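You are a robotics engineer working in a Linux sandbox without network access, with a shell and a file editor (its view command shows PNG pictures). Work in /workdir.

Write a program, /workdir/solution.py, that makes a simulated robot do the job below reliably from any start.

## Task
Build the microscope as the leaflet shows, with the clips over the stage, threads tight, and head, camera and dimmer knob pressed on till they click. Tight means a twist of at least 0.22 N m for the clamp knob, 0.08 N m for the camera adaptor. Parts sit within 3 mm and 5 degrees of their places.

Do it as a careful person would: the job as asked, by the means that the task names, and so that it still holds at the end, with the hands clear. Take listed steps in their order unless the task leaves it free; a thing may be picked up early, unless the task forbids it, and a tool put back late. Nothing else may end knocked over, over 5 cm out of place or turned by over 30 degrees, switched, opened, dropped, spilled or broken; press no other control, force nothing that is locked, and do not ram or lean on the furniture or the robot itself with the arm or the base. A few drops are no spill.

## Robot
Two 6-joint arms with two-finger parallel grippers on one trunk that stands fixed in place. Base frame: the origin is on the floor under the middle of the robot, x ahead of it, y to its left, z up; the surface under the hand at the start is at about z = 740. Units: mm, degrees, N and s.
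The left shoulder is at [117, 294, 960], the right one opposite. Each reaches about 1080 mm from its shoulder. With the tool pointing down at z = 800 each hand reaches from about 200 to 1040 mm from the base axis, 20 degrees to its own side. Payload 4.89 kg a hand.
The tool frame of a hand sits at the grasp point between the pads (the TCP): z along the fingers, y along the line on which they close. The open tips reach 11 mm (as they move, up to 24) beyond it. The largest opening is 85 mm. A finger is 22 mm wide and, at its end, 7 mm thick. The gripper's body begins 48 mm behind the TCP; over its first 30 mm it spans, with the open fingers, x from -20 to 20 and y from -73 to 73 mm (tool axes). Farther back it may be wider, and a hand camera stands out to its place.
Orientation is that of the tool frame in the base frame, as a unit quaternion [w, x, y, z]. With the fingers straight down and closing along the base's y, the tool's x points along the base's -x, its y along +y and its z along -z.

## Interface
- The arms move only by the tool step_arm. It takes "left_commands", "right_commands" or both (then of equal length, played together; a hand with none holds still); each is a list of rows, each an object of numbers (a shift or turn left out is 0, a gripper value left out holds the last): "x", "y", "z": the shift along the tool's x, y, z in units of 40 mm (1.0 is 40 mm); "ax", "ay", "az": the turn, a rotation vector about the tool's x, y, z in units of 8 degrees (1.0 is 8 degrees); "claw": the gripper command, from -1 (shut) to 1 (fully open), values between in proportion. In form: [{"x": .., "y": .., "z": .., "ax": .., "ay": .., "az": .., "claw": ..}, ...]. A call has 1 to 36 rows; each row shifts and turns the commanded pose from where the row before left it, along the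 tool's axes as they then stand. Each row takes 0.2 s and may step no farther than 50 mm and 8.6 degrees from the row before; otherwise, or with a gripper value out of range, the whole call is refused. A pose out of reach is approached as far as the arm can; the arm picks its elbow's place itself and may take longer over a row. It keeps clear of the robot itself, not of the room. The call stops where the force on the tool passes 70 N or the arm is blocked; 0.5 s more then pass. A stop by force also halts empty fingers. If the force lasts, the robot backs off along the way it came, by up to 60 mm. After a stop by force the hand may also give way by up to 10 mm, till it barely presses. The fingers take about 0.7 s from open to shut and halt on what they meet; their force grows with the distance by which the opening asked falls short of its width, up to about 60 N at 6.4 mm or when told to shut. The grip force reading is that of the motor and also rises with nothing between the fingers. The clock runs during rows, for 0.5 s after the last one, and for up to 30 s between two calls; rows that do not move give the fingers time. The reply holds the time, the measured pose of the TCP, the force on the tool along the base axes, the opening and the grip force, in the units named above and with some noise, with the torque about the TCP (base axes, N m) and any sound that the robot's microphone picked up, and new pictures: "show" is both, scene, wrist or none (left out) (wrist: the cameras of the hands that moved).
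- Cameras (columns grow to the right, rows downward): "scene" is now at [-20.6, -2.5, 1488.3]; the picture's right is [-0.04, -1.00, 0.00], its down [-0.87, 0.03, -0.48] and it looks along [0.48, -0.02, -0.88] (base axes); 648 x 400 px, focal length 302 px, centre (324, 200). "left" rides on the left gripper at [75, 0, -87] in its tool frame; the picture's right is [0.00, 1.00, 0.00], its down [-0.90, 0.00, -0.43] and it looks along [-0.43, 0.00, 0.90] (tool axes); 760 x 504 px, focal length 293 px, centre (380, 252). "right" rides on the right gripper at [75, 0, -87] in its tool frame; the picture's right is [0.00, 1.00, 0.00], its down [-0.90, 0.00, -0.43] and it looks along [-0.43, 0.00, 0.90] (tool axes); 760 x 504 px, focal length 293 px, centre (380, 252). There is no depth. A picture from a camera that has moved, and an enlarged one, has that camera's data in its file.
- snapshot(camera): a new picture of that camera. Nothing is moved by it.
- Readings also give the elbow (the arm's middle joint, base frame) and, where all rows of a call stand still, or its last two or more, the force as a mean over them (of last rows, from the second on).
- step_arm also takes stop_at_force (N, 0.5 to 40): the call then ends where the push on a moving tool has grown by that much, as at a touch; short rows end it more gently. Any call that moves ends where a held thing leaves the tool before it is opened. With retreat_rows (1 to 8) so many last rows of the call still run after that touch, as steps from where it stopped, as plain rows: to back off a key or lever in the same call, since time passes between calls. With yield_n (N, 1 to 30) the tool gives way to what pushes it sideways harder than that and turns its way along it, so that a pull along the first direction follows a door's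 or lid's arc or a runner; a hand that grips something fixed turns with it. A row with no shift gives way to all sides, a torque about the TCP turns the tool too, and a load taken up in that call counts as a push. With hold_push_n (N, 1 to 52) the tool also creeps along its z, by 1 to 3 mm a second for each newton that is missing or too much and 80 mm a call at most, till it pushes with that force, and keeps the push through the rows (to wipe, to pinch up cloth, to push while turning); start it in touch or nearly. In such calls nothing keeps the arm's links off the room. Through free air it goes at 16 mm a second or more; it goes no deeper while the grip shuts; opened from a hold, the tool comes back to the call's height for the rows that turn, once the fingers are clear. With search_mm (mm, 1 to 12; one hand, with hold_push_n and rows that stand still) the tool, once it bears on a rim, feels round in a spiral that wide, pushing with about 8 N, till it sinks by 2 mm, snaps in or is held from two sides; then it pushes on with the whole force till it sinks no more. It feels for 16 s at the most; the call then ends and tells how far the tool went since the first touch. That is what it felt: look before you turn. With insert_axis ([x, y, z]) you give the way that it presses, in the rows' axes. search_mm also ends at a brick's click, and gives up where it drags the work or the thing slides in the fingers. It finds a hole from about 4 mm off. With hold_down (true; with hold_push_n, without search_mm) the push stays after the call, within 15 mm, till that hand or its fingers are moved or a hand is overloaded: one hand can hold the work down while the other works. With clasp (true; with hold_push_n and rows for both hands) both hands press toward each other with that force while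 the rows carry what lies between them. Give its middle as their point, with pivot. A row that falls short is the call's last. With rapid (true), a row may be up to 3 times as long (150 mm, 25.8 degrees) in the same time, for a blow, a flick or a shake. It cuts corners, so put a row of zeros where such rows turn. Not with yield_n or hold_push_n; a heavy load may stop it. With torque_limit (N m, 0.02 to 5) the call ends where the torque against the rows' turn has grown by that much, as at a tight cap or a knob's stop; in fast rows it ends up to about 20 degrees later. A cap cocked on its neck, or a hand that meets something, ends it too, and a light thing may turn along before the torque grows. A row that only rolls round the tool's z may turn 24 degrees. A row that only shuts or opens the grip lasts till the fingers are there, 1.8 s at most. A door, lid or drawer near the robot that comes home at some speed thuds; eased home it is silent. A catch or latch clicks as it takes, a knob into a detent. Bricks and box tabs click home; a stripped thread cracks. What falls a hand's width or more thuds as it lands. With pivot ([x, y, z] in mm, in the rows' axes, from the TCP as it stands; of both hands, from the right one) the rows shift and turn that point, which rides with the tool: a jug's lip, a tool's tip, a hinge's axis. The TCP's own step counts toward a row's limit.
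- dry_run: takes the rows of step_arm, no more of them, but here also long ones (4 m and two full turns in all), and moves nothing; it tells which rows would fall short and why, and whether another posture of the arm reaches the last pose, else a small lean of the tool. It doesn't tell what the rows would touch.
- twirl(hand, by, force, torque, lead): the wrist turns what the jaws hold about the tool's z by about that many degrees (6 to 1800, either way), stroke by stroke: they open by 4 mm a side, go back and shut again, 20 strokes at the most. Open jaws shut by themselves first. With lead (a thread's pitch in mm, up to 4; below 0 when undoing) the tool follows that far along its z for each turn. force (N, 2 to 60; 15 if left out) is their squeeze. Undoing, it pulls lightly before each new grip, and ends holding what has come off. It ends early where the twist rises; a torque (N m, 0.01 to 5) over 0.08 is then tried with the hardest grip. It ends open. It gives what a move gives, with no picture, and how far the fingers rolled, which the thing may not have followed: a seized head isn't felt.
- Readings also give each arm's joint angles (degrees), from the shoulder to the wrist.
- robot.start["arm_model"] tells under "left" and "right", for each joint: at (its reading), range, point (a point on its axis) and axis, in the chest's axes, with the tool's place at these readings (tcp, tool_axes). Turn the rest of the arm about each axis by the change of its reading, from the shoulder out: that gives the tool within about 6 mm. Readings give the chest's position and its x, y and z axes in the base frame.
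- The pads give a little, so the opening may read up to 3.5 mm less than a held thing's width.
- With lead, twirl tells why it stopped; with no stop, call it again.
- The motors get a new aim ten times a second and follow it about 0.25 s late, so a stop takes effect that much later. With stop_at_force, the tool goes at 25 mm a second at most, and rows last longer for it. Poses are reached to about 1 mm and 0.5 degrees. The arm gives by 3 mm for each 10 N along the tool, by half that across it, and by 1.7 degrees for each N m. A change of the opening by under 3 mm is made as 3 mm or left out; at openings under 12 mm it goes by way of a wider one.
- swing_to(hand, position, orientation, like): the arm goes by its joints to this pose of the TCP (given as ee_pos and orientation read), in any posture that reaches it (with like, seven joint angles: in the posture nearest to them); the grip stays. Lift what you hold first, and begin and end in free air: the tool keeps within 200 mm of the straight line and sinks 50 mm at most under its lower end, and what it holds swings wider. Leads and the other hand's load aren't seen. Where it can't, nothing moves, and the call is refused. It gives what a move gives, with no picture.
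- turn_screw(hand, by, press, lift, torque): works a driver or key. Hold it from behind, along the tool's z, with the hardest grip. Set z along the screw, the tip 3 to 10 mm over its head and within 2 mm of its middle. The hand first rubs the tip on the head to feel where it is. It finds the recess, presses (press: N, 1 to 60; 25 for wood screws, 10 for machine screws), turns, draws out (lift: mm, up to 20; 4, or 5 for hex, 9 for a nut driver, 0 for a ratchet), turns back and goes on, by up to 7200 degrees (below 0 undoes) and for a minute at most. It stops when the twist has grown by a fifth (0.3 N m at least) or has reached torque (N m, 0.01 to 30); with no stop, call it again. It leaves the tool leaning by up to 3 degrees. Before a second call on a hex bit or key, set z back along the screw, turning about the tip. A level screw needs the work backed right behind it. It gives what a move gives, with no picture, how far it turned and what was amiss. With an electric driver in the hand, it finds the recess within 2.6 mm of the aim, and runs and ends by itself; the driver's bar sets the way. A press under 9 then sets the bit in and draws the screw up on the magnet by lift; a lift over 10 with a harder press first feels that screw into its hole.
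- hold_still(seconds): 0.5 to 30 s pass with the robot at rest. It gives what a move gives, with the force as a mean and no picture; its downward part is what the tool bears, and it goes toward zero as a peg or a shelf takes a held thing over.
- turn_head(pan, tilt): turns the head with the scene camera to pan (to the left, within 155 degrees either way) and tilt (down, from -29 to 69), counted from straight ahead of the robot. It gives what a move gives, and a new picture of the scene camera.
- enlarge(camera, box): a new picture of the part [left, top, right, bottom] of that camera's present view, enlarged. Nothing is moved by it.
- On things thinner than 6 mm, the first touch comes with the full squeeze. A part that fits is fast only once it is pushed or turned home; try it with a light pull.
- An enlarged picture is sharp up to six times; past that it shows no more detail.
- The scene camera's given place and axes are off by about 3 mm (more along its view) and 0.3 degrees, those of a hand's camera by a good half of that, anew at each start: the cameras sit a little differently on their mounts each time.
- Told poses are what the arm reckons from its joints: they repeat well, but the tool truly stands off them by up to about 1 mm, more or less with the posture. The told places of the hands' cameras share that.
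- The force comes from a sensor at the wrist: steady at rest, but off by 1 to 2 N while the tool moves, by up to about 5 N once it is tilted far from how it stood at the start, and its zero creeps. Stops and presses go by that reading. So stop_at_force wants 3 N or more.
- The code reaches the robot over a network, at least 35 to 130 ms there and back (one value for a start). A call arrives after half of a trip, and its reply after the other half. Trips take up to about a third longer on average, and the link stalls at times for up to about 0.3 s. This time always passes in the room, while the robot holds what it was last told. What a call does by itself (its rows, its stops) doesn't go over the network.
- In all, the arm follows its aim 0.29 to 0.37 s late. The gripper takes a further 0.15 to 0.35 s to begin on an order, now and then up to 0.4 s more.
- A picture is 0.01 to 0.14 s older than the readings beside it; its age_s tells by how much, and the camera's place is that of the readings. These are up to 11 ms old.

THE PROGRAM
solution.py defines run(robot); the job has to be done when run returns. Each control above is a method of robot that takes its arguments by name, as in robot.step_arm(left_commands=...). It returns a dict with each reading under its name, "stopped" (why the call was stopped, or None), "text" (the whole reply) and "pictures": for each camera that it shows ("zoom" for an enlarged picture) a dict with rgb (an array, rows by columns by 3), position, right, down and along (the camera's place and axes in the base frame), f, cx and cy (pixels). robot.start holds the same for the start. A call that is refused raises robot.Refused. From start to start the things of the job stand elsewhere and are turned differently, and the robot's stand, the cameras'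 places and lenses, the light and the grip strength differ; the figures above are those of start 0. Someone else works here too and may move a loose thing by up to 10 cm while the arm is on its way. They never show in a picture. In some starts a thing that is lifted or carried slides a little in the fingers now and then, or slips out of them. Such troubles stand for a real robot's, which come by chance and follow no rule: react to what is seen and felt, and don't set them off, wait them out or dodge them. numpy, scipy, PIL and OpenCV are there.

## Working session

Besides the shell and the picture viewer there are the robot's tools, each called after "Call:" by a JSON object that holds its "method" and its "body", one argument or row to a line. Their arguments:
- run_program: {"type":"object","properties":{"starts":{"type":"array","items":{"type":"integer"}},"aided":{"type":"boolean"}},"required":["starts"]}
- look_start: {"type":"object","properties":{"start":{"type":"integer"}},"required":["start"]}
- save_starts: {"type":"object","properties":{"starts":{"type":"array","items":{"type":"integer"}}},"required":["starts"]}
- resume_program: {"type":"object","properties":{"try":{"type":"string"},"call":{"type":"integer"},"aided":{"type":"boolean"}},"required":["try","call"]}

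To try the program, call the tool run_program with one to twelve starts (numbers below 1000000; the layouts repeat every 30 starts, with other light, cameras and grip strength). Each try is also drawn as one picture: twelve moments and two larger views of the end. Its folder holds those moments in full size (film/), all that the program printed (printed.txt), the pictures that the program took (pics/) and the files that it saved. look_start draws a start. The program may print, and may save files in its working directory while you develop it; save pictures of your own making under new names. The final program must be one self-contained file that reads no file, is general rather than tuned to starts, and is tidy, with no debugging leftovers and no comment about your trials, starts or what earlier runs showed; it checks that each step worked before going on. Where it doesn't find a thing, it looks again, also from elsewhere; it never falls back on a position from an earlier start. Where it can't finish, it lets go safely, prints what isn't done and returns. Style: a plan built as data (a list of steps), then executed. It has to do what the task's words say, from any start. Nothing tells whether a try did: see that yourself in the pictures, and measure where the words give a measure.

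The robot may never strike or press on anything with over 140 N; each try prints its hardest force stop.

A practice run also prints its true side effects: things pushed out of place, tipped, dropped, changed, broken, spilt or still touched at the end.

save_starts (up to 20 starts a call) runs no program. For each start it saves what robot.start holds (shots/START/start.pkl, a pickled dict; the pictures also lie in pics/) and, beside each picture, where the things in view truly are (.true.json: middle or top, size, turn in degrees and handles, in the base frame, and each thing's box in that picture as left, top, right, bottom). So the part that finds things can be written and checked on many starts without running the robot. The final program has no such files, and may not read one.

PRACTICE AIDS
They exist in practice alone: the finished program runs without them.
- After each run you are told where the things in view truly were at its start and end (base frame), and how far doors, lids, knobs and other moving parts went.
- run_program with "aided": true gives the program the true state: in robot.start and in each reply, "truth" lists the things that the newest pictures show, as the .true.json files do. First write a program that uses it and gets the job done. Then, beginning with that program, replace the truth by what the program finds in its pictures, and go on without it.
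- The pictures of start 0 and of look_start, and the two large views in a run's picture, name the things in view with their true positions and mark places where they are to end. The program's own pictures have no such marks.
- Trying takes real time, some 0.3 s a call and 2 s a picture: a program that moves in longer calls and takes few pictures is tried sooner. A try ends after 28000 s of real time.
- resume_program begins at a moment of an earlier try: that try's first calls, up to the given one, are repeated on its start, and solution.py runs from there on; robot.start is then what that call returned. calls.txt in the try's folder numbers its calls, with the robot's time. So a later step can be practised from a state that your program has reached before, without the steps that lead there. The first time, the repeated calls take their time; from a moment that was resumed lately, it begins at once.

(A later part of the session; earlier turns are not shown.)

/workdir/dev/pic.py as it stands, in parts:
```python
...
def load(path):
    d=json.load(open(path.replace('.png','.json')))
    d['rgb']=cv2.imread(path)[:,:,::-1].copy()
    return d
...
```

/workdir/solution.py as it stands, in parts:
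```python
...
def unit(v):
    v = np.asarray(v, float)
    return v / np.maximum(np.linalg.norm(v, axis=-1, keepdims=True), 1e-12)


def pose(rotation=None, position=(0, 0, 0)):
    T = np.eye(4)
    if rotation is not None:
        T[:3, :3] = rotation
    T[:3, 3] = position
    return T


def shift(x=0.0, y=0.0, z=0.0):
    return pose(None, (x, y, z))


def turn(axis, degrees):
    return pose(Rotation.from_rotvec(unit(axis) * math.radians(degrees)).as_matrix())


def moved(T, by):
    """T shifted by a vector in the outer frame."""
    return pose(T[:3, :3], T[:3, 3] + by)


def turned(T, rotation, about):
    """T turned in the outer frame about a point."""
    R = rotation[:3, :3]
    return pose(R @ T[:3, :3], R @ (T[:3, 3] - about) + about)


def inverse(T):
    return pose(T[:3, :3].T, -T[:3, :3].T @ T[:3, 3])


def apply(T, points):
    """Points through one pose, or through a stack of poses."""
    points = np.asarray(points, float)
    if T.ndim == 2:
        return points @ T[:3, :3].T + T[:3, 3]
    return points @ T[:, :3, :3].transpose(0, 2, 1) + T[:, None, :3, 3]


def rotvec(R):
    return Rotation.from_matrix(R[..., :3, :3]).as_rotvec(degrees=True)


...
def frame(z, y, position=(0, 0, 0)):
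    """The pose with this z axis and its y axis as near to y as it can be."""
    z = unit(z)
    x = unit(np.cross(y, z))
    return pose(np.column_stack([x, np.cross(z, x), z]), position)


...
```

View /workdir/tmp/a.png

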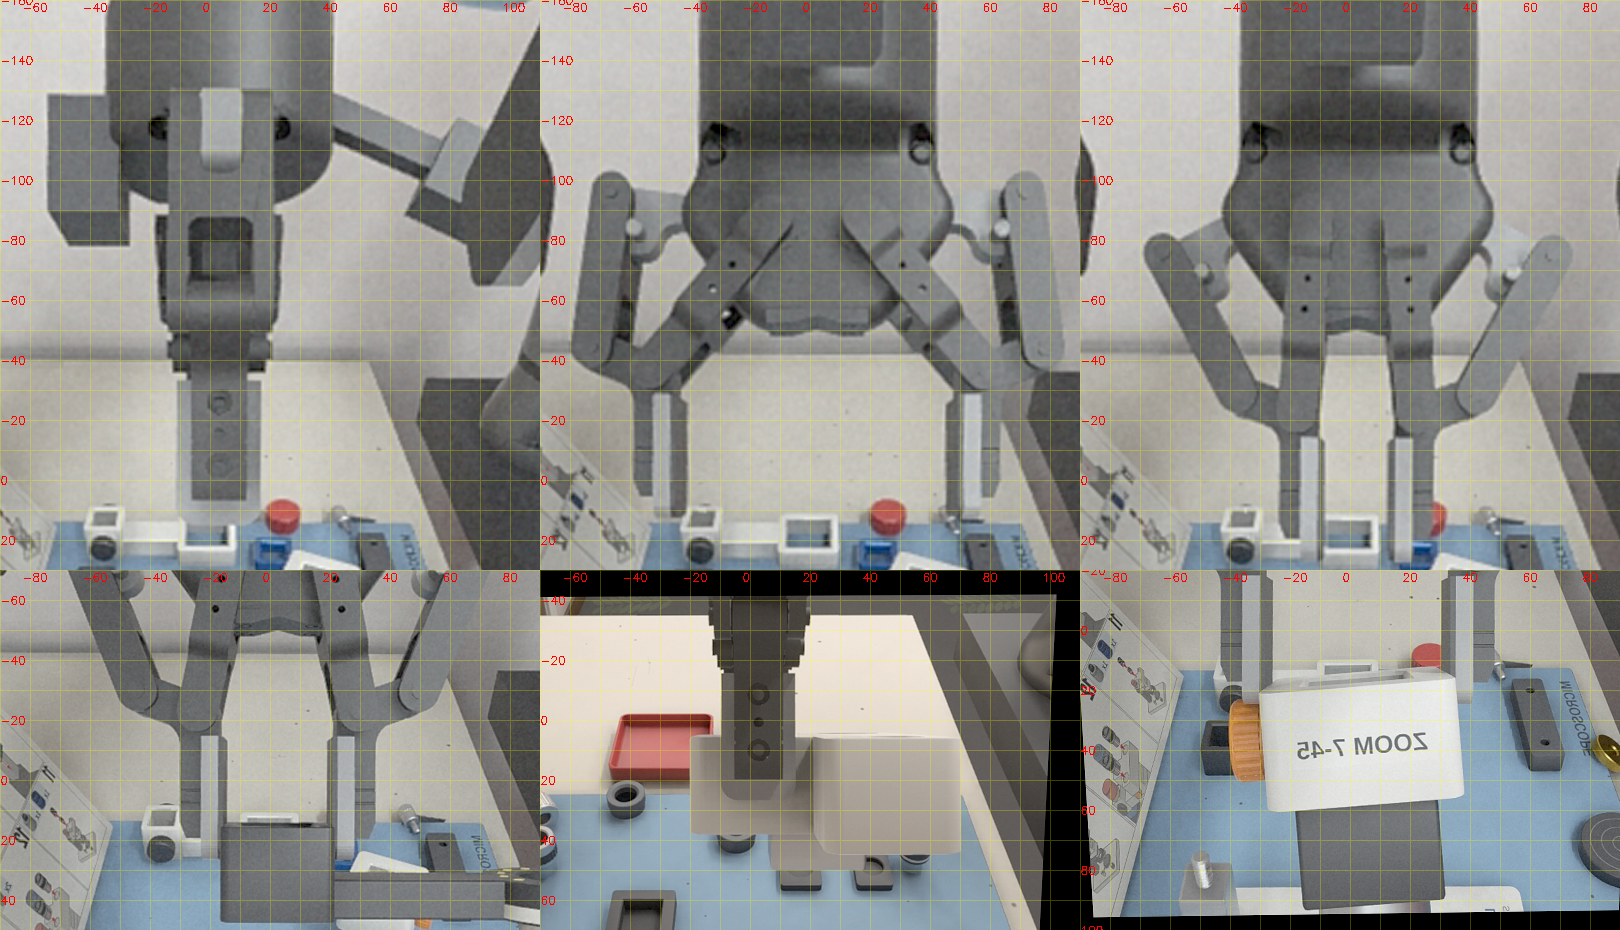

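View /workdir/tmp/b.png

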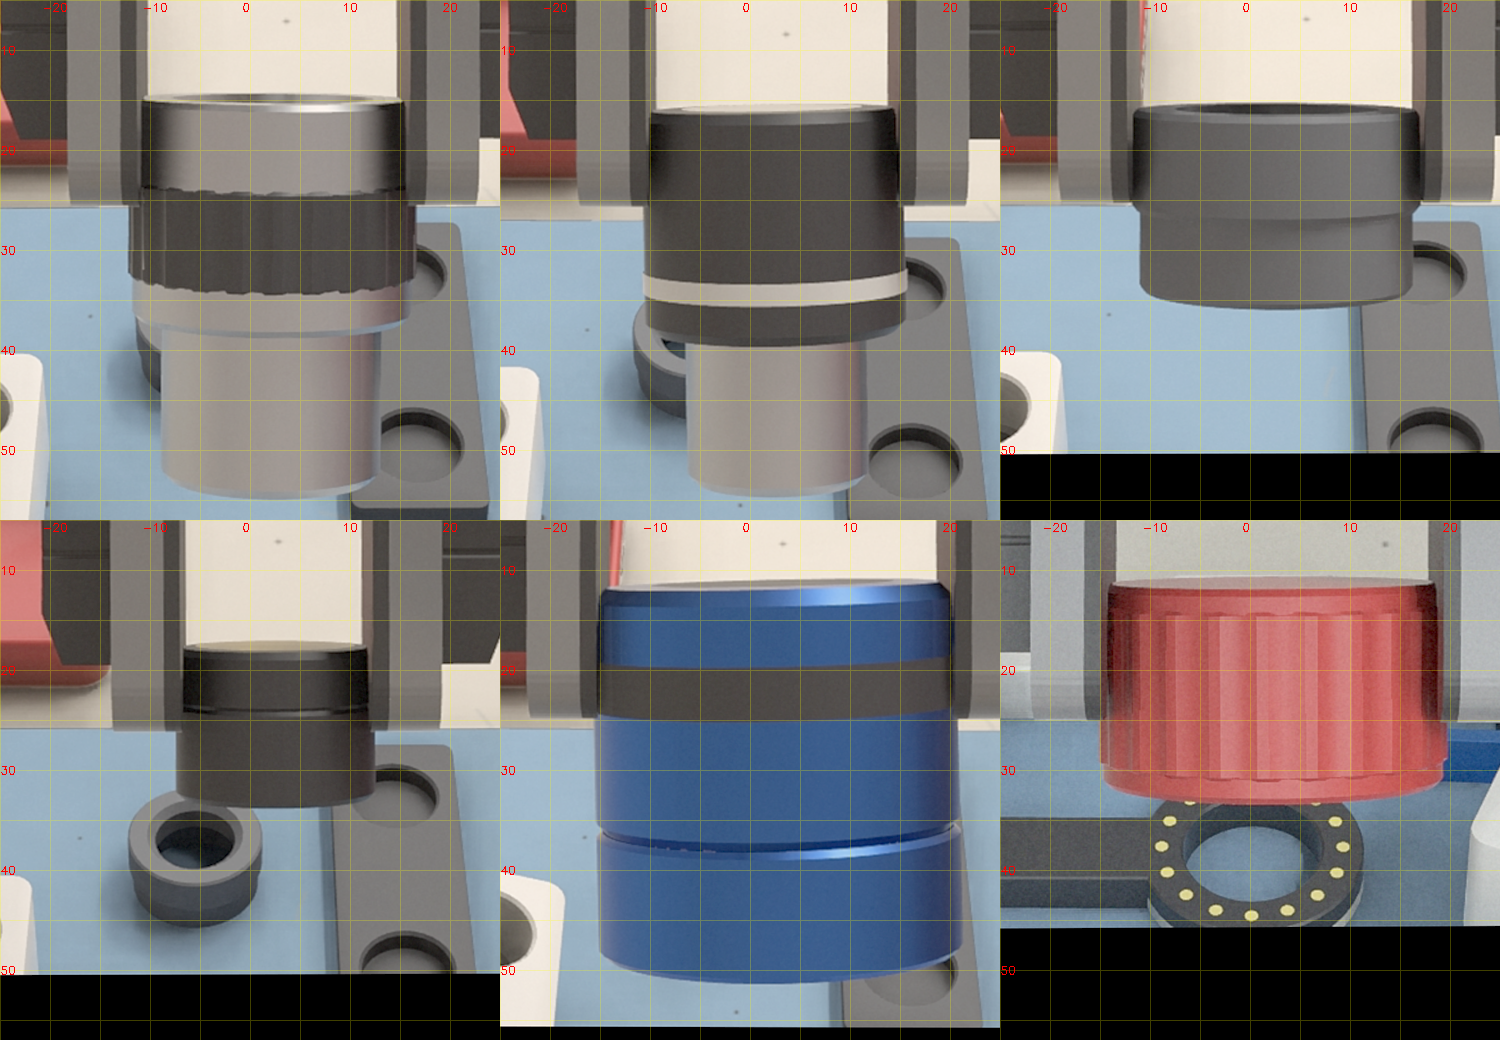

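```bash
cd /workdir
cat > src/b_shape.py <<'EOF'

# ---------------------------------------------------------------------------
# Shapes: profiles swept round a point (turned parts) or a rectangle (boxes)
# ---------------------------------------------------------------------------

MATERIALS = ("black", "grey", "glass", "white", "steel", "red", "blue", "brass",
             "yellow", "orange", "mat", "table", "other")
BLACK, GREY, GLASS, WHITE, STEEL, RED, BLUE, BRASS, YELLOW, ORANGE, MAT, TABLE, OTHER = range(13)


class Solid:
    """A profile swept round a core rectangle, or cut out of its shape's other solids.

    The profile is a closed list of (offset from the core, height[, material from here on])
    that runs outward along the bottom, up the outside and inward along the top.
    """

    def __init__(self, profile, core=(0, 0), at=None, cut=False):
        self.outline = np.array([p[:2] for p in profile], float)
        self.materials = list(itertools.accumulate(
            profile[1:], lambda last, p: p[2] if len(p) > 2 else last, initial=profile[0][2]))
        self.core = np.array(core, float)
        self.at = np.eye(4) if at is None else at
        self.back = inverse(self.at).astype(np.float32)
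        self.cut = cut
        self.hub = -self.core.min()
        self._tabulate()

    def _tabulate(self):
        outline = self.outline.copy()
        outline[outline[:, 0] <= self.hub, 0] -= 50
        self.low = (self.outline.min(0) - (0, 6) - (6 * (self.outline[:, 0].min() > self.hub), 0))
        span = self.outline.max(0) + 6 - self.low
        self.step = max(0.06, math.sqrt(span.prod() / 250e3))
        inside = np.zeros(np.ceil(span / self.step).astype(int)[::-1], np.uint8)
        corners = np.round(((outline - self.low) / self.step - 0.5) * 16).astype(np.int32)
        cv2.fillPoly(inside, [corners], 1, shift=4)
        outward, inward = (cv2.distanceTransform(m, cv2.DIST_L2, cv2.DIST_MASK_PRECISE)
                           for m in (1 - inside, inside))
        self.table = ((outward - np.maximum(inward - 1, 0)) * self.step).astype(np.float32)

    def distance(self, points):
        p = points @ self.back[:3, :3].T + self.back[:3, 3]
        a = np.abs(p[..., 0]) - np.float32(self.core[0])
        b = np.abs(p[..., 1]) - np.float32(self.core[1])
        d = np.sqrt(np.maximum(a, 0) ** 2 + np.maximum(b, 0) ** 2) + np.minimum(np.maximum(a, b), 0)
        u = (d - float(self.low[0])) / self.step
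        v = (p[..., 2] - float(self.low[1])) / self.step
        rows, columns = self.table.shape
        i, j = np.clip(u, 0, columns - 0.5), np.clip(v, 0, rows - 0.5)
        beyond = np.sqrt((u - i) ** 2 + (v - j) ** 2) * self.step
        return self.table[j.astype(np.int32), i.astype(np.int32)] + beyond

    def _stations(self, spacing):
        """Round the outline: a place on the core (-1..1 each way) and the outward direction."""
        stations = []
        corners = [(1, 1), (-1, 1), (-1, -1), (1, -1)]
        arc = 6 if self.core.any() else 12
        for k, corner in enumerate(corners):
            stations += [(*corner, 90 * (k + i / arc)) for i in range(arc)]
            count = math.ceil(2 * self.core[k % 2] / spacing)
            ahead = np.subtract(corners[(k + 1) % 4], corner)
            stations += [(*(corner + ahead * i / count), 90 * (k + 1)) for i in range(count)]
        return np.array(stations + [(1, 1, 360)], float)

    def mesh(self, spacing):
        """Faces (middle, normal, area, material) and edges (middle, way, normals, crease)."""
        ends = np.roll(self.outline, -1, 0)
        way = unit(ends - self.outline)
        stations = self._stations(spacing)
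        phi = np.radians(stations[:, 2])
        out = np.column_stack([np.cos(phi), np.sin(phi)])
        between_stations = unit(out[:-1] + out[1:])
        flip = -1 if self.cut else 1

        def ring(d, z):
            flat = stations[:, :2] * (self.core + min(d, 0)) + max(d, 0) * out
            return np.column_stack([flat, np.full(len(flat), z)])

        def normals(k):
            rise = np.full(len(between_stations), -way[k, 0])
            return flip * np.column_stack([between_stations * way[k, 1], rise])

        faces, edges = [], []
        for k, (start, end) in enumerate(zip(self.outline, ends)):
            if max(start[0], end[0]) <= self.hub:
                continue
            count = math.ceil(np.linalg.norm(end - start) / spacing - 1e-6)
            rings = [ring(*(start + (end - start) * i / count)) for i in range(count + 1)]
            normal, ones = normals(k), np.ones(len(out) - 1)
            crease = way[k] @ way[k - 1] < 0.88 or self.materials[k] != self.materials[k - 1]
            edges.append(((rings[0][1:] + rings[0][:-1]) / 2, np.diff(rings[0], axis=0),
                          normals(k - 1), normal, ones * crease))
            sharp = (stations[:-1, 2] % 90 == 45) & (max(start[0], end[0]) < 0.3)
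            for lower, upper in zip(rings, rings[1:]):
                middle, along = (lower + upper) / 2, (upper - lower)[:-1]
                area = np.linalg.norm(np.cross(np.diff(middle, axis=0), along), axis=1)
                faces.append(((middle[1:] + middle[:-1]) / 2, normal, area, ones * self.materials[k]))
                if abs(way[k, 1]) > 0.1:
                    edges.append((middle[:-1], along, np.roll(normal, 1, 0), normal, sharp))
        faces, edges = ([np.concatenate(column) for column in zip(*rows)] for rows in (faces, edges))
        R = self.at[:3, :3].T
        return ([apply(self.at, faces[0]), faces[1] @ R, faces[2], faces[3].astype(int)],
                [apply(self.at, edges[0]), edges[1] @ R, edges[2] @ R, edges[3] @ R, edges[4] > 0])


def lathe(*profile, at=None, cut=False):
    return Solid(profile, at=at, cut=cut)


def disc(radius, bottom, top, material, chamfer=0.0, at=None):
    c = max(chamfer, 0.01)
    return lathe((0, bottom, material), (radius - c, bottom), (radius, bottom + c), (radius, top - c),
                 (radius - c, top), (0, top), at=at)


def bore(radius, bottom, top, material, at=None, chamfer=0.01, floor=None):
    """A blind hole from above; the rim is at top."""
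    return lathe((0, bottom, material if floor is None else floor), (radius, bottom, material),
                 (radius, top - chamfer), (radius + chamfer, top), (radius + chamfer, top + 3, OTHER),
                 (0, top + 3), at=at, cut=True)


def block(size, bottom, top, material, corner=0.0, fillet=0.0, at=None, hole=None, floor=None,
          chamfer=0.8):
    """A box with rounded corners and edges, and a square hole through it or down to a floor."""
    core = np.array(size) / 2 - corner
    arc = np.radians([0, 11, 33.5, 56.5, 79, 90]) if fillet else np.zeros(1)
    profile = [(corner - fillet * (1 - math.sin(a)), bottom + fillet * (1 - math.cos(a))) for a in arc]
    profile += [(d, top + bottom - z) for d, z in reversed(profile)]
    hub = -core.min()
    if hole is None:
        profile = [(hub, bottom), *profile, (hub, top)]
    else:
        d = hole / 2 + hub
        profile += [(d + chamfer, top), (d, top - chamfer)]
        if floor is None:
            profile += [(d, bottom + chamfer), (d + chamfer, bottom)]
        else:
            profile = [(hub, bottom), *profile, (d, floor), (hub, floor)]
    return Solid([(*profile[0], material), *profile[1:]], core, at)


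def thin_out(points, spacing):
    """Indices of about one point in each cell of this size."""
    return np.unique(np.round(points / spacing), axis=0, return_index=True)[1]


class Shape:
    """Solids that make one rigid thing, with samples of its surface and its edges.

    symmetry is the turn about z that leaves it as it was: 0 for a round thing.
    """

    def __init__(self, name, solids, symmetry=360, spacing=2.0):
        self.name, self.symmetry = name, symmetry
        self.solids = sorted(solids, key=lambda solid: solid.cut)
        meshes = [solid.mesh(spacing) for solid in self.solids]
        self.hulls = [(solid, edges[0][ConvexHull(edges[0], qhull_options="QJ").vertices])
                      for solid, (_, edges) in zip(self.solids, meshes) if not solid.cut]
        faces, edges = ([np.concatenate(column) for column in zip(*rows)] for rows in zip(*meshes))
        keep = self._exposed(faces[0], faces[1]) & (faces[2] > 1e-3)
        self.points, self.normals, self.areas, self.materials = (a[keep] for a in faces)
        keep = self._exposed(edges[0], unit(edges[2] + edges[3])) & (np.abs(edges[1]).sum(1) > 0.05)
        self.edges, self.ways, self.before, self.after, self.creases = (a[keep] for a in edges)
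        self.low, self.high = self.edges.min(0), self.edges.max(0)
        self.middle = (self.low + self.high) / 2
        self.radius = float(np.linalg.norm(self.edges - self.middle, axis=1).max())
        self.corners = self.edges[ConvexHull(self.edges).vertices]
        self.skin = self.edges[thin_out(self.edges, max(3.0, spacing))]
        self.aspects = {}

    def _exposed(self, points, normals):
        depth = 0.1 + 2 * max(solid.step for solid in self.solids)
        return (np.abs(self.distance(points)) < depth) & (self.distance(points + 3 * depth * normals) > 0)

    def distance(self, points):
        """Signed distance from the surface, in the shape's own frame."""
        points = np.asarray(points, np.float32)
        d = self.solids[0].distance(points)
        for solid in self.solids[1:]:
            d = np.maximum(d, -solid.distance(points)) if solid.cut else np.minimum(d, solid.distance(points))
        return d

    def hides(self, points, eye):
        """Which points the shape hides from the eye; both are given in its own frame."""
        toward = unit(eye - points)
        along = np.einsum("ij,ij->i", self.middle - points, toward)
        half = self.radius ** 2 - ((self.middle - points) ** 2).sum(1) + along ** 2
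        half = np.sqrt(np.maximum(half, 0))
        at = np.maximum(along - half, 0.2)
        end = np.minimum(along + half, np.linalg.norm(eye - points, axis=1))
        hidden = np.zeros(len(points), bool)
        live = np.flatnonzero(at < end)
        while len(live):
            steps = at[live, None] + np.arange(6) * (0.25 + 0.06 * np.minimum(at[live, None], 20))
            d = self.distance(points[live, None] + steps[..., None] * toward[live, None])
            hidden[live] = d.min(1) < -0.02
            at[live] = steps[:, -1] + np.maximum(d[:, -1], 0.4)
            live = live[~hidden[live] & (at[live] < end[live])]
        return hidden

    def outline(self, eye, most, rng):
        """Indices of up to most edge samples that show from the eye, evenly spread."""
        toward = unit(eye - self.edges)
        facing = (self.before * toward).sum(1) * (self.after * toward).sum(1)
        length = np.linalg.norm(np.cross(self.ways, toward), axis=1) * (self.creases | (facing < 0))
        chosen = np.unique(spread(length, 4 * most, rng))
        lifted = self.edges[chosen] + 0.15 * unit(self.before[chosen] + self.after[chosen])
        chosen = chosen[~self.hides(lifted, eye)]
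        return chosen[spread(np.ones(len(chosen)), most, rng)] if len(chosen) > most else chosen


def spread(weights, count, rng):
    """count indices, each as often as its weight asks."""
    total = np.cumsum(weights)
    return np.searchsorted(total, (np.arange(count) + rng.uniform(0.1, 0.9, count)) * total[-1] / count)


@dataclass(eq=False)
class Body:
    """A shape at a pose."""
    shape: Shape
    T: np.ndarray

    @property
    def middle(self):
        return apply(self.T, self.shape.middle)

    def distance(self, points):
        return self.shape.distance(apply(inverse(self.T), points))

    def hides(self, points, eye):
        back = inverse(self.T)
        return self.shape.hides(apply(back, points), apply(back, eye))

EOF
cat > src/c_kit.py <<'EOF'

# ---------------------------------------------------------------------------
# The kit. Each part stands on z = 0 as it does in the finished microscope;
# x runs from the stage to the column, y to the left.
# ---------------------------------------------------------------------------

SIDEWAYS = turn(X, 90)      # takes a solid's z to -y
DECK = 20.0                 # the top of the base plate
COLUMN = 95.0               # from the optical axis to the column
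CLIP_HOLES = ((26.0, 50.0), (26.0, -50.0))
DIMMER_PIN = (-54.0, -49.0)


def sleeve(height, material):
    return block((34, 34), 0, height, material, 3, 2.5, shift(COLUMN), hole=22.8)


def make_kit():
    shapes = [
        Shape("base", [
            block((210, 150), 0, DECK, WHITE, 8, 2, shift(25)),
            block((22, 22), DECK, 140, STEEL, 1, 1, shift(COLUMN)),
            disc(4, 140, 160, STEEL, 0.8, shift(COLUMN)),
            disc(3, DECK - 1, DECK + 9, STEEL, 0.6, shift(*DIMMER_PIN)),
            bore(28.5, DECK - 4, DECK, WHITE),
            *(bore(3.3, DECK - 15, DECK, STEEL, shift(*hole), 0.6) for hole in CLIP_HOLES)], spacing=3),
        Shape("dimmer knob", [lathe(
            (0, 9, BLACK), (3.1, 9), (3.1, 0.6), (3.7, 0), (9.5, 0), (10, 0.5), (10, 14.2), (9.2, 15),
            (8.3, 15, YELLOW), (0, 15))], 0),
        Shape("stage plate", [lathe(
            (0, 0, BLACK), (27, 0), (28, 1), (28, 11), (27, 12), (0, 12))], 0),
        Shape("stage clip", [
            lathe((0, 0, STEEL), (2.3, 0), (3, 0.7), (3, 14), (6.3, 14), (7, 14.7), (7, 26.5), (7.3, 26.6),
                  (7.3, 35), (6.3, 36), (0, 36)),
            block((34, 9), -0.6, 0.6, STEEL, at=shift(23, 0, 22) @ turn(Y, 4))], spacing=1.5),
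        Shape("long spacer", [block((34, 34), 0, 40, BLACK, 3, 2.5, hole=22.8)], 90),
        Shape("ring light", [
            lathe((17, 0, WHITE), (29, 0), (29, 4, BLACK), (29, 11), (28, 12), (18, 12), (17, 11)),
            block((52, 20), 0, 12, BLACK, 1, 1, shift(53)), sleeve(28, BLACK)]),
        Shape("short spacer", [block((34, 34), 0, 16, BLUE, 3, 2.5, hole=22.8)], 90),
        Shape("focus arm", [
            block((54, 54), 0, 20, WHITE, 5, 2.5, hole=41),
            block((54, 26), 0, 20, WHITE, 2, 2, shift(52.5)), sleeve(36, WHITE),
            *(disc(13, 18, 28, BLACK, 1, shift(COLUMN, 0, 20) @ turn(X, side)) for side in (90, -90))]),
        Shape("column washer", [lathe(
            (5.2, 0, BRASS), (15.2, 0), (16, 0.8), (16, 7.2), (15.2, 8), (5.2, 8), (4.4, 7.2), (4.4, 0.8))], 0),
        Shape("clamp knob", [lathe(
            (0, 15, RED), (4, 15), (4, 0.8), (4.8, 0), (16, 0), (17, 1), (17, 20), (16, 21), (0, 21))], 0),
        Shape("zoom body", [
            disc(17, 0, 12, STEEL, 1), block((40, 40), 12, 40, BLACK, 2, 1.5),
            block((54, 54), 40, 74, WHITE, 5, 4, hole=31, floor=62), disc(12.5, 62, 62.4, GLASS),
            disc(12, 27, 38, ORANGE, 1, shift(0, 0, 54) @ SIDEWAYS)]),
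        Shape("head", [
            block((30, 30), 0, 11, STEEL, 2, 1), block((40, 40), 11, 42, WHITE, 4, 2, shift(16)),
            block((38, 110), 11, 42, WHITE, 5, 2, shift(-22)), disc(5, 41, 51, STEEL, 0.8, shift(16)),
            *(bore(11.3, 26, 42, WHITE, shift(-22, side), 0.8, GLASS) for side in (35, -35))]),
        Shape("camera adaptor", [lathe(
            (0, 12, STEEL), (5, 12), (5, 0.8), (5.8, 0), (14, 0), (15, 1), (15, 25), (14, 26), (8, 26, BLACK),
            (8, 36), (7, 37), (5, 37, GLASS), (0, 37))], 0),
        Shape("camera", [lathe(
            (0, 12, BLUE), (8.2, 12), (8.2, 0.8), (9, 0), (17.2, 0), (18, 0.8), (18, 25, BLACK), (18, 30, BLUE),
            (18, 36.5), (16.5, 38), (12, 38, BLACK), (0, 38))], 0),
        Shape("eye tube", [lathe(
            (0, 0, STEEL), (10.2, 0), (11, 0.8), (11, 16), (13, 16), (13.7, 16.7), (13.7, 20, BLACK), (14, 20.1),
            (14, 29.9), (13.7, 30, STEEL), (13.7, 37.2), (12.9, 38), (10.2, 38), (9.2, 37), (9.2, 22),
            (7.5, 22, GLASS), (0, 22))], 0),
        Shape("eyepiece", [lathe(
            (0, 0, STEEL), (8.2, 0), (9, 0.8), (9, 15, BLACK), (12.2, 15), (13, 15.8), (13, 18.5, WHITE),
            (13, 20.5, BLACK), (13, 36), (12, 37), (9, 37, GLASS), (0, 37))], 0),
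        Shape("eye cup", [lathe(
            (14, 0, GREY), (16.3, 0), (16.3, 8), (17.5, 8.1), (17.5, 17.2), (16.7, 18), (12, 18), (10.5, 16.5),
            (10.5, 8), (13.3, 8), (13.3, 0.7))], 0),
    ]
    return {shape.name: shape for shape in shapes}


KIT = make_kit()

EOF
cat > src/d_view.py <<'EOF'

# ---------------------------------------------------------------------------
# Pictures, and fitting a shape's edges to them
# ---------------------------------------------------------------------------

RNG = np.random.default_rng(0)


class Camera:
    """What is learnt about one camera: how it truly sits on its mount."""

    def __init__(self, name):
        self.name = name
        self.mount = np.eye(4)


class View:
    """One picture, with the things that were in front of it (the robot's own hand)."""

    def __init__(self, picture, camera, screens=()):
        self.rgb = np.ascontiguousarray(picture["rgb"][..., :3])
        self.camera, self.screens = camera, list(screens)
        self.told = frame(picture["along"], picture["down"], picture["position"])
        self.f = picture["f"]
        self.centre = np.array([picture["cx"], picture["cy"]]) - 0.5
        self.size = np.array(self.rgb.shape[1::-1])

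    @property
    def T(self):
        return self.told @ self.camera.mount

    @property
    def eye(self):
        return self.T[:3, 3]

    def project(self, points):
        """Pixels and depths of points."""
        c = apply(inverse(self.T), points)
        depth = np.maximum(c[..., 2], 1.0)
        return c[..., :2] * (self.f / depth[..., None]) + self.centre, depth

    def inside(self, pixels, margin=0.0):
        return ((pixels >= margin) & (pixels <= self.size - 1 - margin)).all(-1)

    def toned(self):
        """The picture with its dark tones stretched, so that their edges count too."""
        curve = np.log(np.arange(256, dtype=np.float32) + 25)
        return cv2.GaussianBlur(curve[self.rgb], (0, 0), 0.8)


class Trace:
    """The edges that a picture shows near those expected of a body."""
    KEPT = 6

    def __init__(self, body, view, tones, screens, reach, most):
        shape, eye = body.shape, view.eye
        chosen = shape.outline(apply(inverse(body.T), eye), most, RNG)
        points = apply(body.T, shape.edges[chosen])
        pixels, depth = view.project(points)
        keep = view.inside(pixels, 3)
        lifted = points + 0.4 * unit(eye - points) + 0.2 * unit(shape.before + shape.after)[chosen] @ body.T[:3, :3].T
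        for screen in [*view.screens, *screens]:
            keep[keep] = ~screen.hides(lifted[keep], eye)
        self.view, self.local = view, shape.edges[chosen[keep]]
        self.count = len(self.local)
        if not self.count:
            return
        pixels, self.scale = pixels[keep], depth[keep] / view.f
        ahead = view.project(apply(body.T, self.local + 0.05 * unit(shape.ways[chosen[keep]])))[0]
        along = unit(ahead - pixels)
        self.across = along[:, ::-1] * (1, -1)
        self.start = (pixels * self.across).sum(1)
        self._find(tones, pixels, along, int(np.clip(reach / self.scale.mean(), 3, 60)))

    def _find(self, tones, pixels, along, reach):
        steps = np.arange(-reach - 2, reach + 3)
        line = pixels[:, None] + steps[:, None] * self.across[:, None]
        width = np.clip(0.35 / self.scale.mean(), 1.0, 2.5)
        rows = [cv2.remap(tones, (line + k * width * along[:, None]).astype(np.float32), None,
                          cv2.INTER_LINEAR, borderMode=cv2.BORDER_REPLICATE) for k in (-1, 0, 1)]
        mean = sum(rows) / 3
        slope = np.linalg.norm(mean[:, 2:] - mean[:, :-2], axis=2) / 2
        aslant = np.linalg.norm(rows[2] - rows[0], axis=2)[:, 2:-2] / (2 * width)
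        left, middle, right = slope[:, :-2], slope[:, 1:-1], slope[:, 2:]
        noise = 0.008 + 1.5 * np.percentile(slope, 30)
        strength = np.maximum(middle - 1.5 * aslant, 0) * ((middle > left) & (middle >= right))
        strength = strength ** 2 / (strength ** 2 + (2 * noise) ** 2) * (0.7 + 0.3 * np.tanh(8 * strength))
        offset = steps[2:-2] + 0.5 * (left - right) / np.minimum(left + right - 2 * middle, -1e-6)
        best = np.argsort(-strength, axis=1)[:, :self.KEPT]
        self.strength = np.take_along_axis(strength, best, 1)
        self.offset = np.take_along_axis(np.clip(offset, -reach - 1, reach + 1), best, 1)

    def match(self, T, blur):
        """For each sample: the way to its edge (mm), the belief in it, its place and its normal."""
        points = apply(T, self.local)
        pixels = self.view.project(points)[0]
        gone = (pixels * self.across).sum(1) - self.start
        misses = (self.offset - gone[:, None]) * self.scale[:, None]
        blur = np.maximum(blur, 0.9 * self.scale)[:, None]
        belief = self.strength * np.exp(-0.5 * (misses / blur) ** 2)
        total = belief.sum(1)
        R = self.view.T[:3, :3]
        slant = ((pixels - self.view.centre) * self.across).sum(1) / self.view.f
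        normal = np.column_stack([self.across, -slant]) @ R.T
        return (belief * misses).sum(1) / (total + 1e-9), np.minimum(total, 1.0), points, normal


def twist(step, about):
    """The small motion (shift, turn in radians) about a point."""
    return moved(turned(np.eye(4), Rotation.from_rotvec(step[3:]).as_matrix(), about), step[:3])


def slack(shifts, turns, axes=None):
    """How firmly a pose is known beforehand: mm and degrees along the given axes."""
    sigma = np.concatenate([np.broadcast_to(shifts, 3), np.radians(np.broadcast_to(turns, 3))])
    R = np.kron(np.eye(2), np.eye(3) if axes is None else axes[:3, :3])
    return R @ np.diag(sigma ** -2.0) @ R.T


@dataclass
class Fit:
    T: np.ndarray
    support: float          # the share of the expected edges that the pictures show
    count: int


def fit_edges(shape, T, views, screens=(), reach=3.0, prior=None, expected=None, most=300):
    """The pose near T at which the shape's edges lie on those of the pictures."""
    prior = slack(20, 30) if prior is None else prior
    expected = T if expected is None else expected
    tones = [view.toned() for view in views]
    blurs = np.geomspace(reach / 2, 0.1, 21).reshape(3, -1)
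    for stage in blurs:
        traces = [Trace(Body(shape, T), view, tone, screens, 2 * stage[0] + 0.3, most)
                  for view, tone in zip(views, tones)]
        traces = [trace for trace in traces if trace.count > 5]
        if not traces:
            return Fit(T, 0.0, 0)
        for blur in np.repeat(stage, 2):
            about = apply(T, shape.middle)
            miss, belief, points, normal = (np.concatenate(column) for column in
                                            zip(*(trace.match(T, blur) for trace in traces)))
            J = np.column_stack([normal, np.cross(points - about, normal)])
            weight = belief / (belief + 0.15) / (12 * (blur ** 2 + 0.04))
            off = np.concatenate([about - apply(expected, shape.middle),
                                  np.radians(rotvec(T[:3, :3] @ expected[:3, :3].T))])
            step = np.linalg.solve((J.T * weight) @ J + prior, J.T @ (weight * miss) - prior @ off)
            T = twist(step, about) @ T
    belief = np.concatenate([trace.match(T, 0.2)[1] for trace in traces])
    return Fit(T, float(belief.mean()), len(belief))


def fit_mounts(bodies, views, screens, reach=4.0):
    """Fit the bodies' poses and the cameras' mounts together to pictures from many sides."""
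    cameras = list({view.camera.name: view.camera for view in views}.values())
    tones = [view.toned() for view in views]
    size = 6 * (len(cameras) + len(bodies))
    support = 0.0
    for stage in np.geomspace(reach / 2, 0.12, 24).reshape(4, -1):
        traces = [(k, Trace(body, view, tone, [b for b in [*bodies, *screens] if b is not body],
                            2 * stage[0] + 0.3, 400))
                  for k, body in enumerate(bodies) for view, tone in zip(views, tones)]
        traces = [(k, trace) for k, trace in traces if trace.count > 10]
        for blur in np.repeat(stage, 2):
            H, g, beliefs = np.eye(size) * 1e-3, np.zeros(size), []
            for c, camera in enumerate(cameras):
                firm = slack(*((3.0, 0.3) if camera.name == "scene" else (1.8, 0.18)))
                off = np.concatenate([camera.mount[:3, 3], np.radians(rotvec(camera.mount))])
                H[6 * c:6 * c + 6, 6 * c:6 * c + 6] += firm
                g[6 * c:6 * c + 6] -= firm @ off
            for k, trace in traces:
                view, body = trace.view, bodies[k]
                miss, belief, points, normal = trace.match(body.T, blur)
                c, b, R = 6 * cameras.index(view.camera), 6 * (len(cameras) + k), view.T[:3, :3]
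                J = np.zeros((len(miss), size))
                J[:, c:c + 6] = -np.column_stack([normal @ R, np.cross(points - view.eye, normal) @ R])
                J[:, b:b + 6] = np.column_stack([normal, np.cross(points - body.middle, normal)])
                weight = belief / (belief + 0.15) / (40 * (blur ** 2 + 0.04))
                H += (J.T * weight) @ J
                g += J.T @ (weight * miss)
                beliefs.append(belief)
            steps = np.linalg.solve(H, g).reshape(-1, 6)
            for camera, step in zip(cameras, steps):
                camera.mount = camera.mount @ twist(step, np.zeros(3))
            for body, step in zip(bodies, steps[len(cameras):]):
                body.T = twist(step, body.middle) @ body.T
            support = float(np.concatenate(beliefs).mean()) if beliefs else 0.0
    return support

EOF
cat > dev/lib.py <<'EOF'
import glob,pickle,json,time,sys,os
_src=''.join(open(f).read() for f in sorted(glob.glob('/workdir/src/*.py')))
open('/workdir/tmp/_all.py','w').write(_src)
exec(compile(_src,'/workdir/tmp/_all.py','exec'))
np.set_printoptions(precision=2,suppress=True,linewidth=170)
def overlay(view,bodies,screens=(),color=(255,0,255),most=900,gamma=.75,im=None):
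    if im is None: im=(255*(view.rgb/255.)**gamma).astype('u1')
    tones=view.toned()
    for b in bodies:
        t=Trace(b,view,tones,[s for s in screens if s is not b],1,most)
        if t.count:
            for p in view.project(apply(b.T,t.local))[0]:
                cv2.circle(im,(int(p[0]*16),int(p[1]*16)),14,color,-1,cv2.LINE_AA,4)
    return im
def sheet(ims,out,cols=4,sc=1.0):
    h=max(i.shape[0] for i in ims);w=max(i.shape[1] for i in ims)
    ims=[np.pad(i,((0,h-i.shape[0]),(0,w-i.shape[1]),(0,0))) for i in ims]
    while len(ims)%cols: ims.append(ims[0]*0)
    im=np.vstack([np.hstack(ims[i:i+cols]) for i in range(0,len(ims),cols)])
    if sc!=1: im=cv2.resize(im,None,fx=sc,fy=sc,interpolation=cv2.INTER_AREA)
    cv2.imwrite(out,im[:,:,::-1])
EOF
cat > dev/m1.py <<'EOF'
exec(open('/workdir/dev/lib.py').read())
log=pickle.load(open('/workdir/runs/005_start0/log.pkl','rb'))
CL,CR=Camera('left'),Camera('right')
LEFT={"plate","clip","clipB","long","short","ring","focus","washer","zoom","knob","holder"}
V={}
for n,p,_ in log: V.setdefault(n,[]).append(View(p,CL if n in LEFT else CR))
def at(name,mid,yaw=0,R=None):
    T=turn(Z,yaw)@(np.eye(4) if R is None else R); return Body(KIT[name],moved(T,np.array(mid)-apply(T,KIT[name].middle)))
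B=dict(plate=at('stage plate',(235,138,756)),long=at('long spacer',(256,37,770),83),short=at('short spacer',(363,282,758),93),ring=at('ring light',(467,230,764)),
 focus=at('focus arm',(468,303,768)),zoom=at('zoom body',(335,184,787),-67),knob=at('clamp knob',(348,336,760.5)),
 tube=at('eye tube',(595,-197,769)),piece=at('eyepiece',(355,-93,768.5)),cup=at('eye cup',(434,-231,759)),dimmer=at('dimmer knob',(600,-149,757.5)),camera=at('camera',(411,-89,769)),
 head=Body(KIT['head'],shift(510,-140,752)),stage=Body(KIT['base'],shift(394,25,750)))
EOF
cat > dev/t.py <<'EOF'
exec(open('/workdir/dev/m1.py').read())
t=time.time()
for cam,names in ((CL,['plate','long','short','ring']),(CR,['tube','piece','cup','dimmer'])):
    bs=[B[n] for n in names]
    print(fit_mounts(bs,[v for n in names for v in V[n]],[]),cam.mount[:3,3],rotvec(cam.mount),time.time()-t)
    for n in names: print(n,B[n].middle,B[n].T[:3,2])
pickle.dump((CL.mount,CR.mount),open('tmp/mounts0.pkl','wb'))
ims=[]
for n in B:
    f=fit_edges(B[n].shape,B[n].T,V[n]);B[n].T=f.T;print(n,B[n].middle,rotvec(f.T),round(f.support,2),round(time.time()-t,1))
    ims.append(overlay(V[n][-1],[B[n]])[:,128:632])
sheet(ims,'tmp/a.png',4,.9)
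EOF
time python3 dev/t.py
```

```text
0.3461367844518908 [1.83 0.15 1.39] [-0.05 -0.   -0.  ] 0.9161086082458496
plate [235.03 137.21 754.61] [0.01 0.01 1.  ]
long [255.6   36.41 770.02] [ 0.   -0.01  1.  ]
short [362.97 281.77 757.08] [ 0.   -0.01  1.  ]
ring [466.22 229.31 763.47] [-0.  0.  1.]
0.36009237971501895 [-1.08  0.12  1.84] [-0.06 -0.1   0.09] 1.6989164352416992
tube [ 595.09 -196.61  768.61] [-0.02 -0.01  1.  ]
piece [354.94 -92.51 768.52] [-0.  0.  1.]
cup [ 433.76 -230.97  758.74] [-0.01  0.01  1.  ]
dimmer [ 599.87 -148.63  756.65] [0.   0.01 1.  ]
plate [235.02 137.23 754.64] [ -0.39   0.37 -11.06] 0.61 1.7
long [255.61  36.42 770.09] [ 0.52 -0.2  83.13] 0.47 1.8
short [362.87 281.86 757.28] [ 0.28 -0.43 92.72] 0.47 1.9
ring [466.22 229.27 763.46] [ 0.02 -0.15  0.26] 0.34 2.0
focus [467.54 302.72 766.86] [0.72 0.15 0.07] 0.33 2.2
zoom [334.98 183.37 785.69] [  0.43  -0.11 -66.77] 0.3 2.4
knob [350.06 335.72 758.99] [-0.91 -0.99 -2.94] 0.39 2.4
tube [ 595.04 -196.53  768.56] [ 0.46 -1.28 25.23] 0.45 2.5
piece [354.94 -92.52 768.52] [-0.2  -0.23 -2.82] 0.67 2.6
cup [ 433.77 -230.97  758.77] [-0.39 -0.86 -7.79] 0.47 2.7
dimmer [ 599.99 -148.74  756.76] [ -0.95  -0.18 -15.12] 0.53 2.8
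camera [411.74 -88.59 767.19] [ 0.03 -0.2  -0.6 ] 0.56 2.9
head [ 508.76 -139.22  777.32] [-2.11 -1.54  0.  ] 0.28 3.1
stage [418.81  24.99 832.22] [ 0.25 -0.18  0.08] 0.39 3.3
real	0m4.582s
user	0m4.394s
sys	0m0.308s
```

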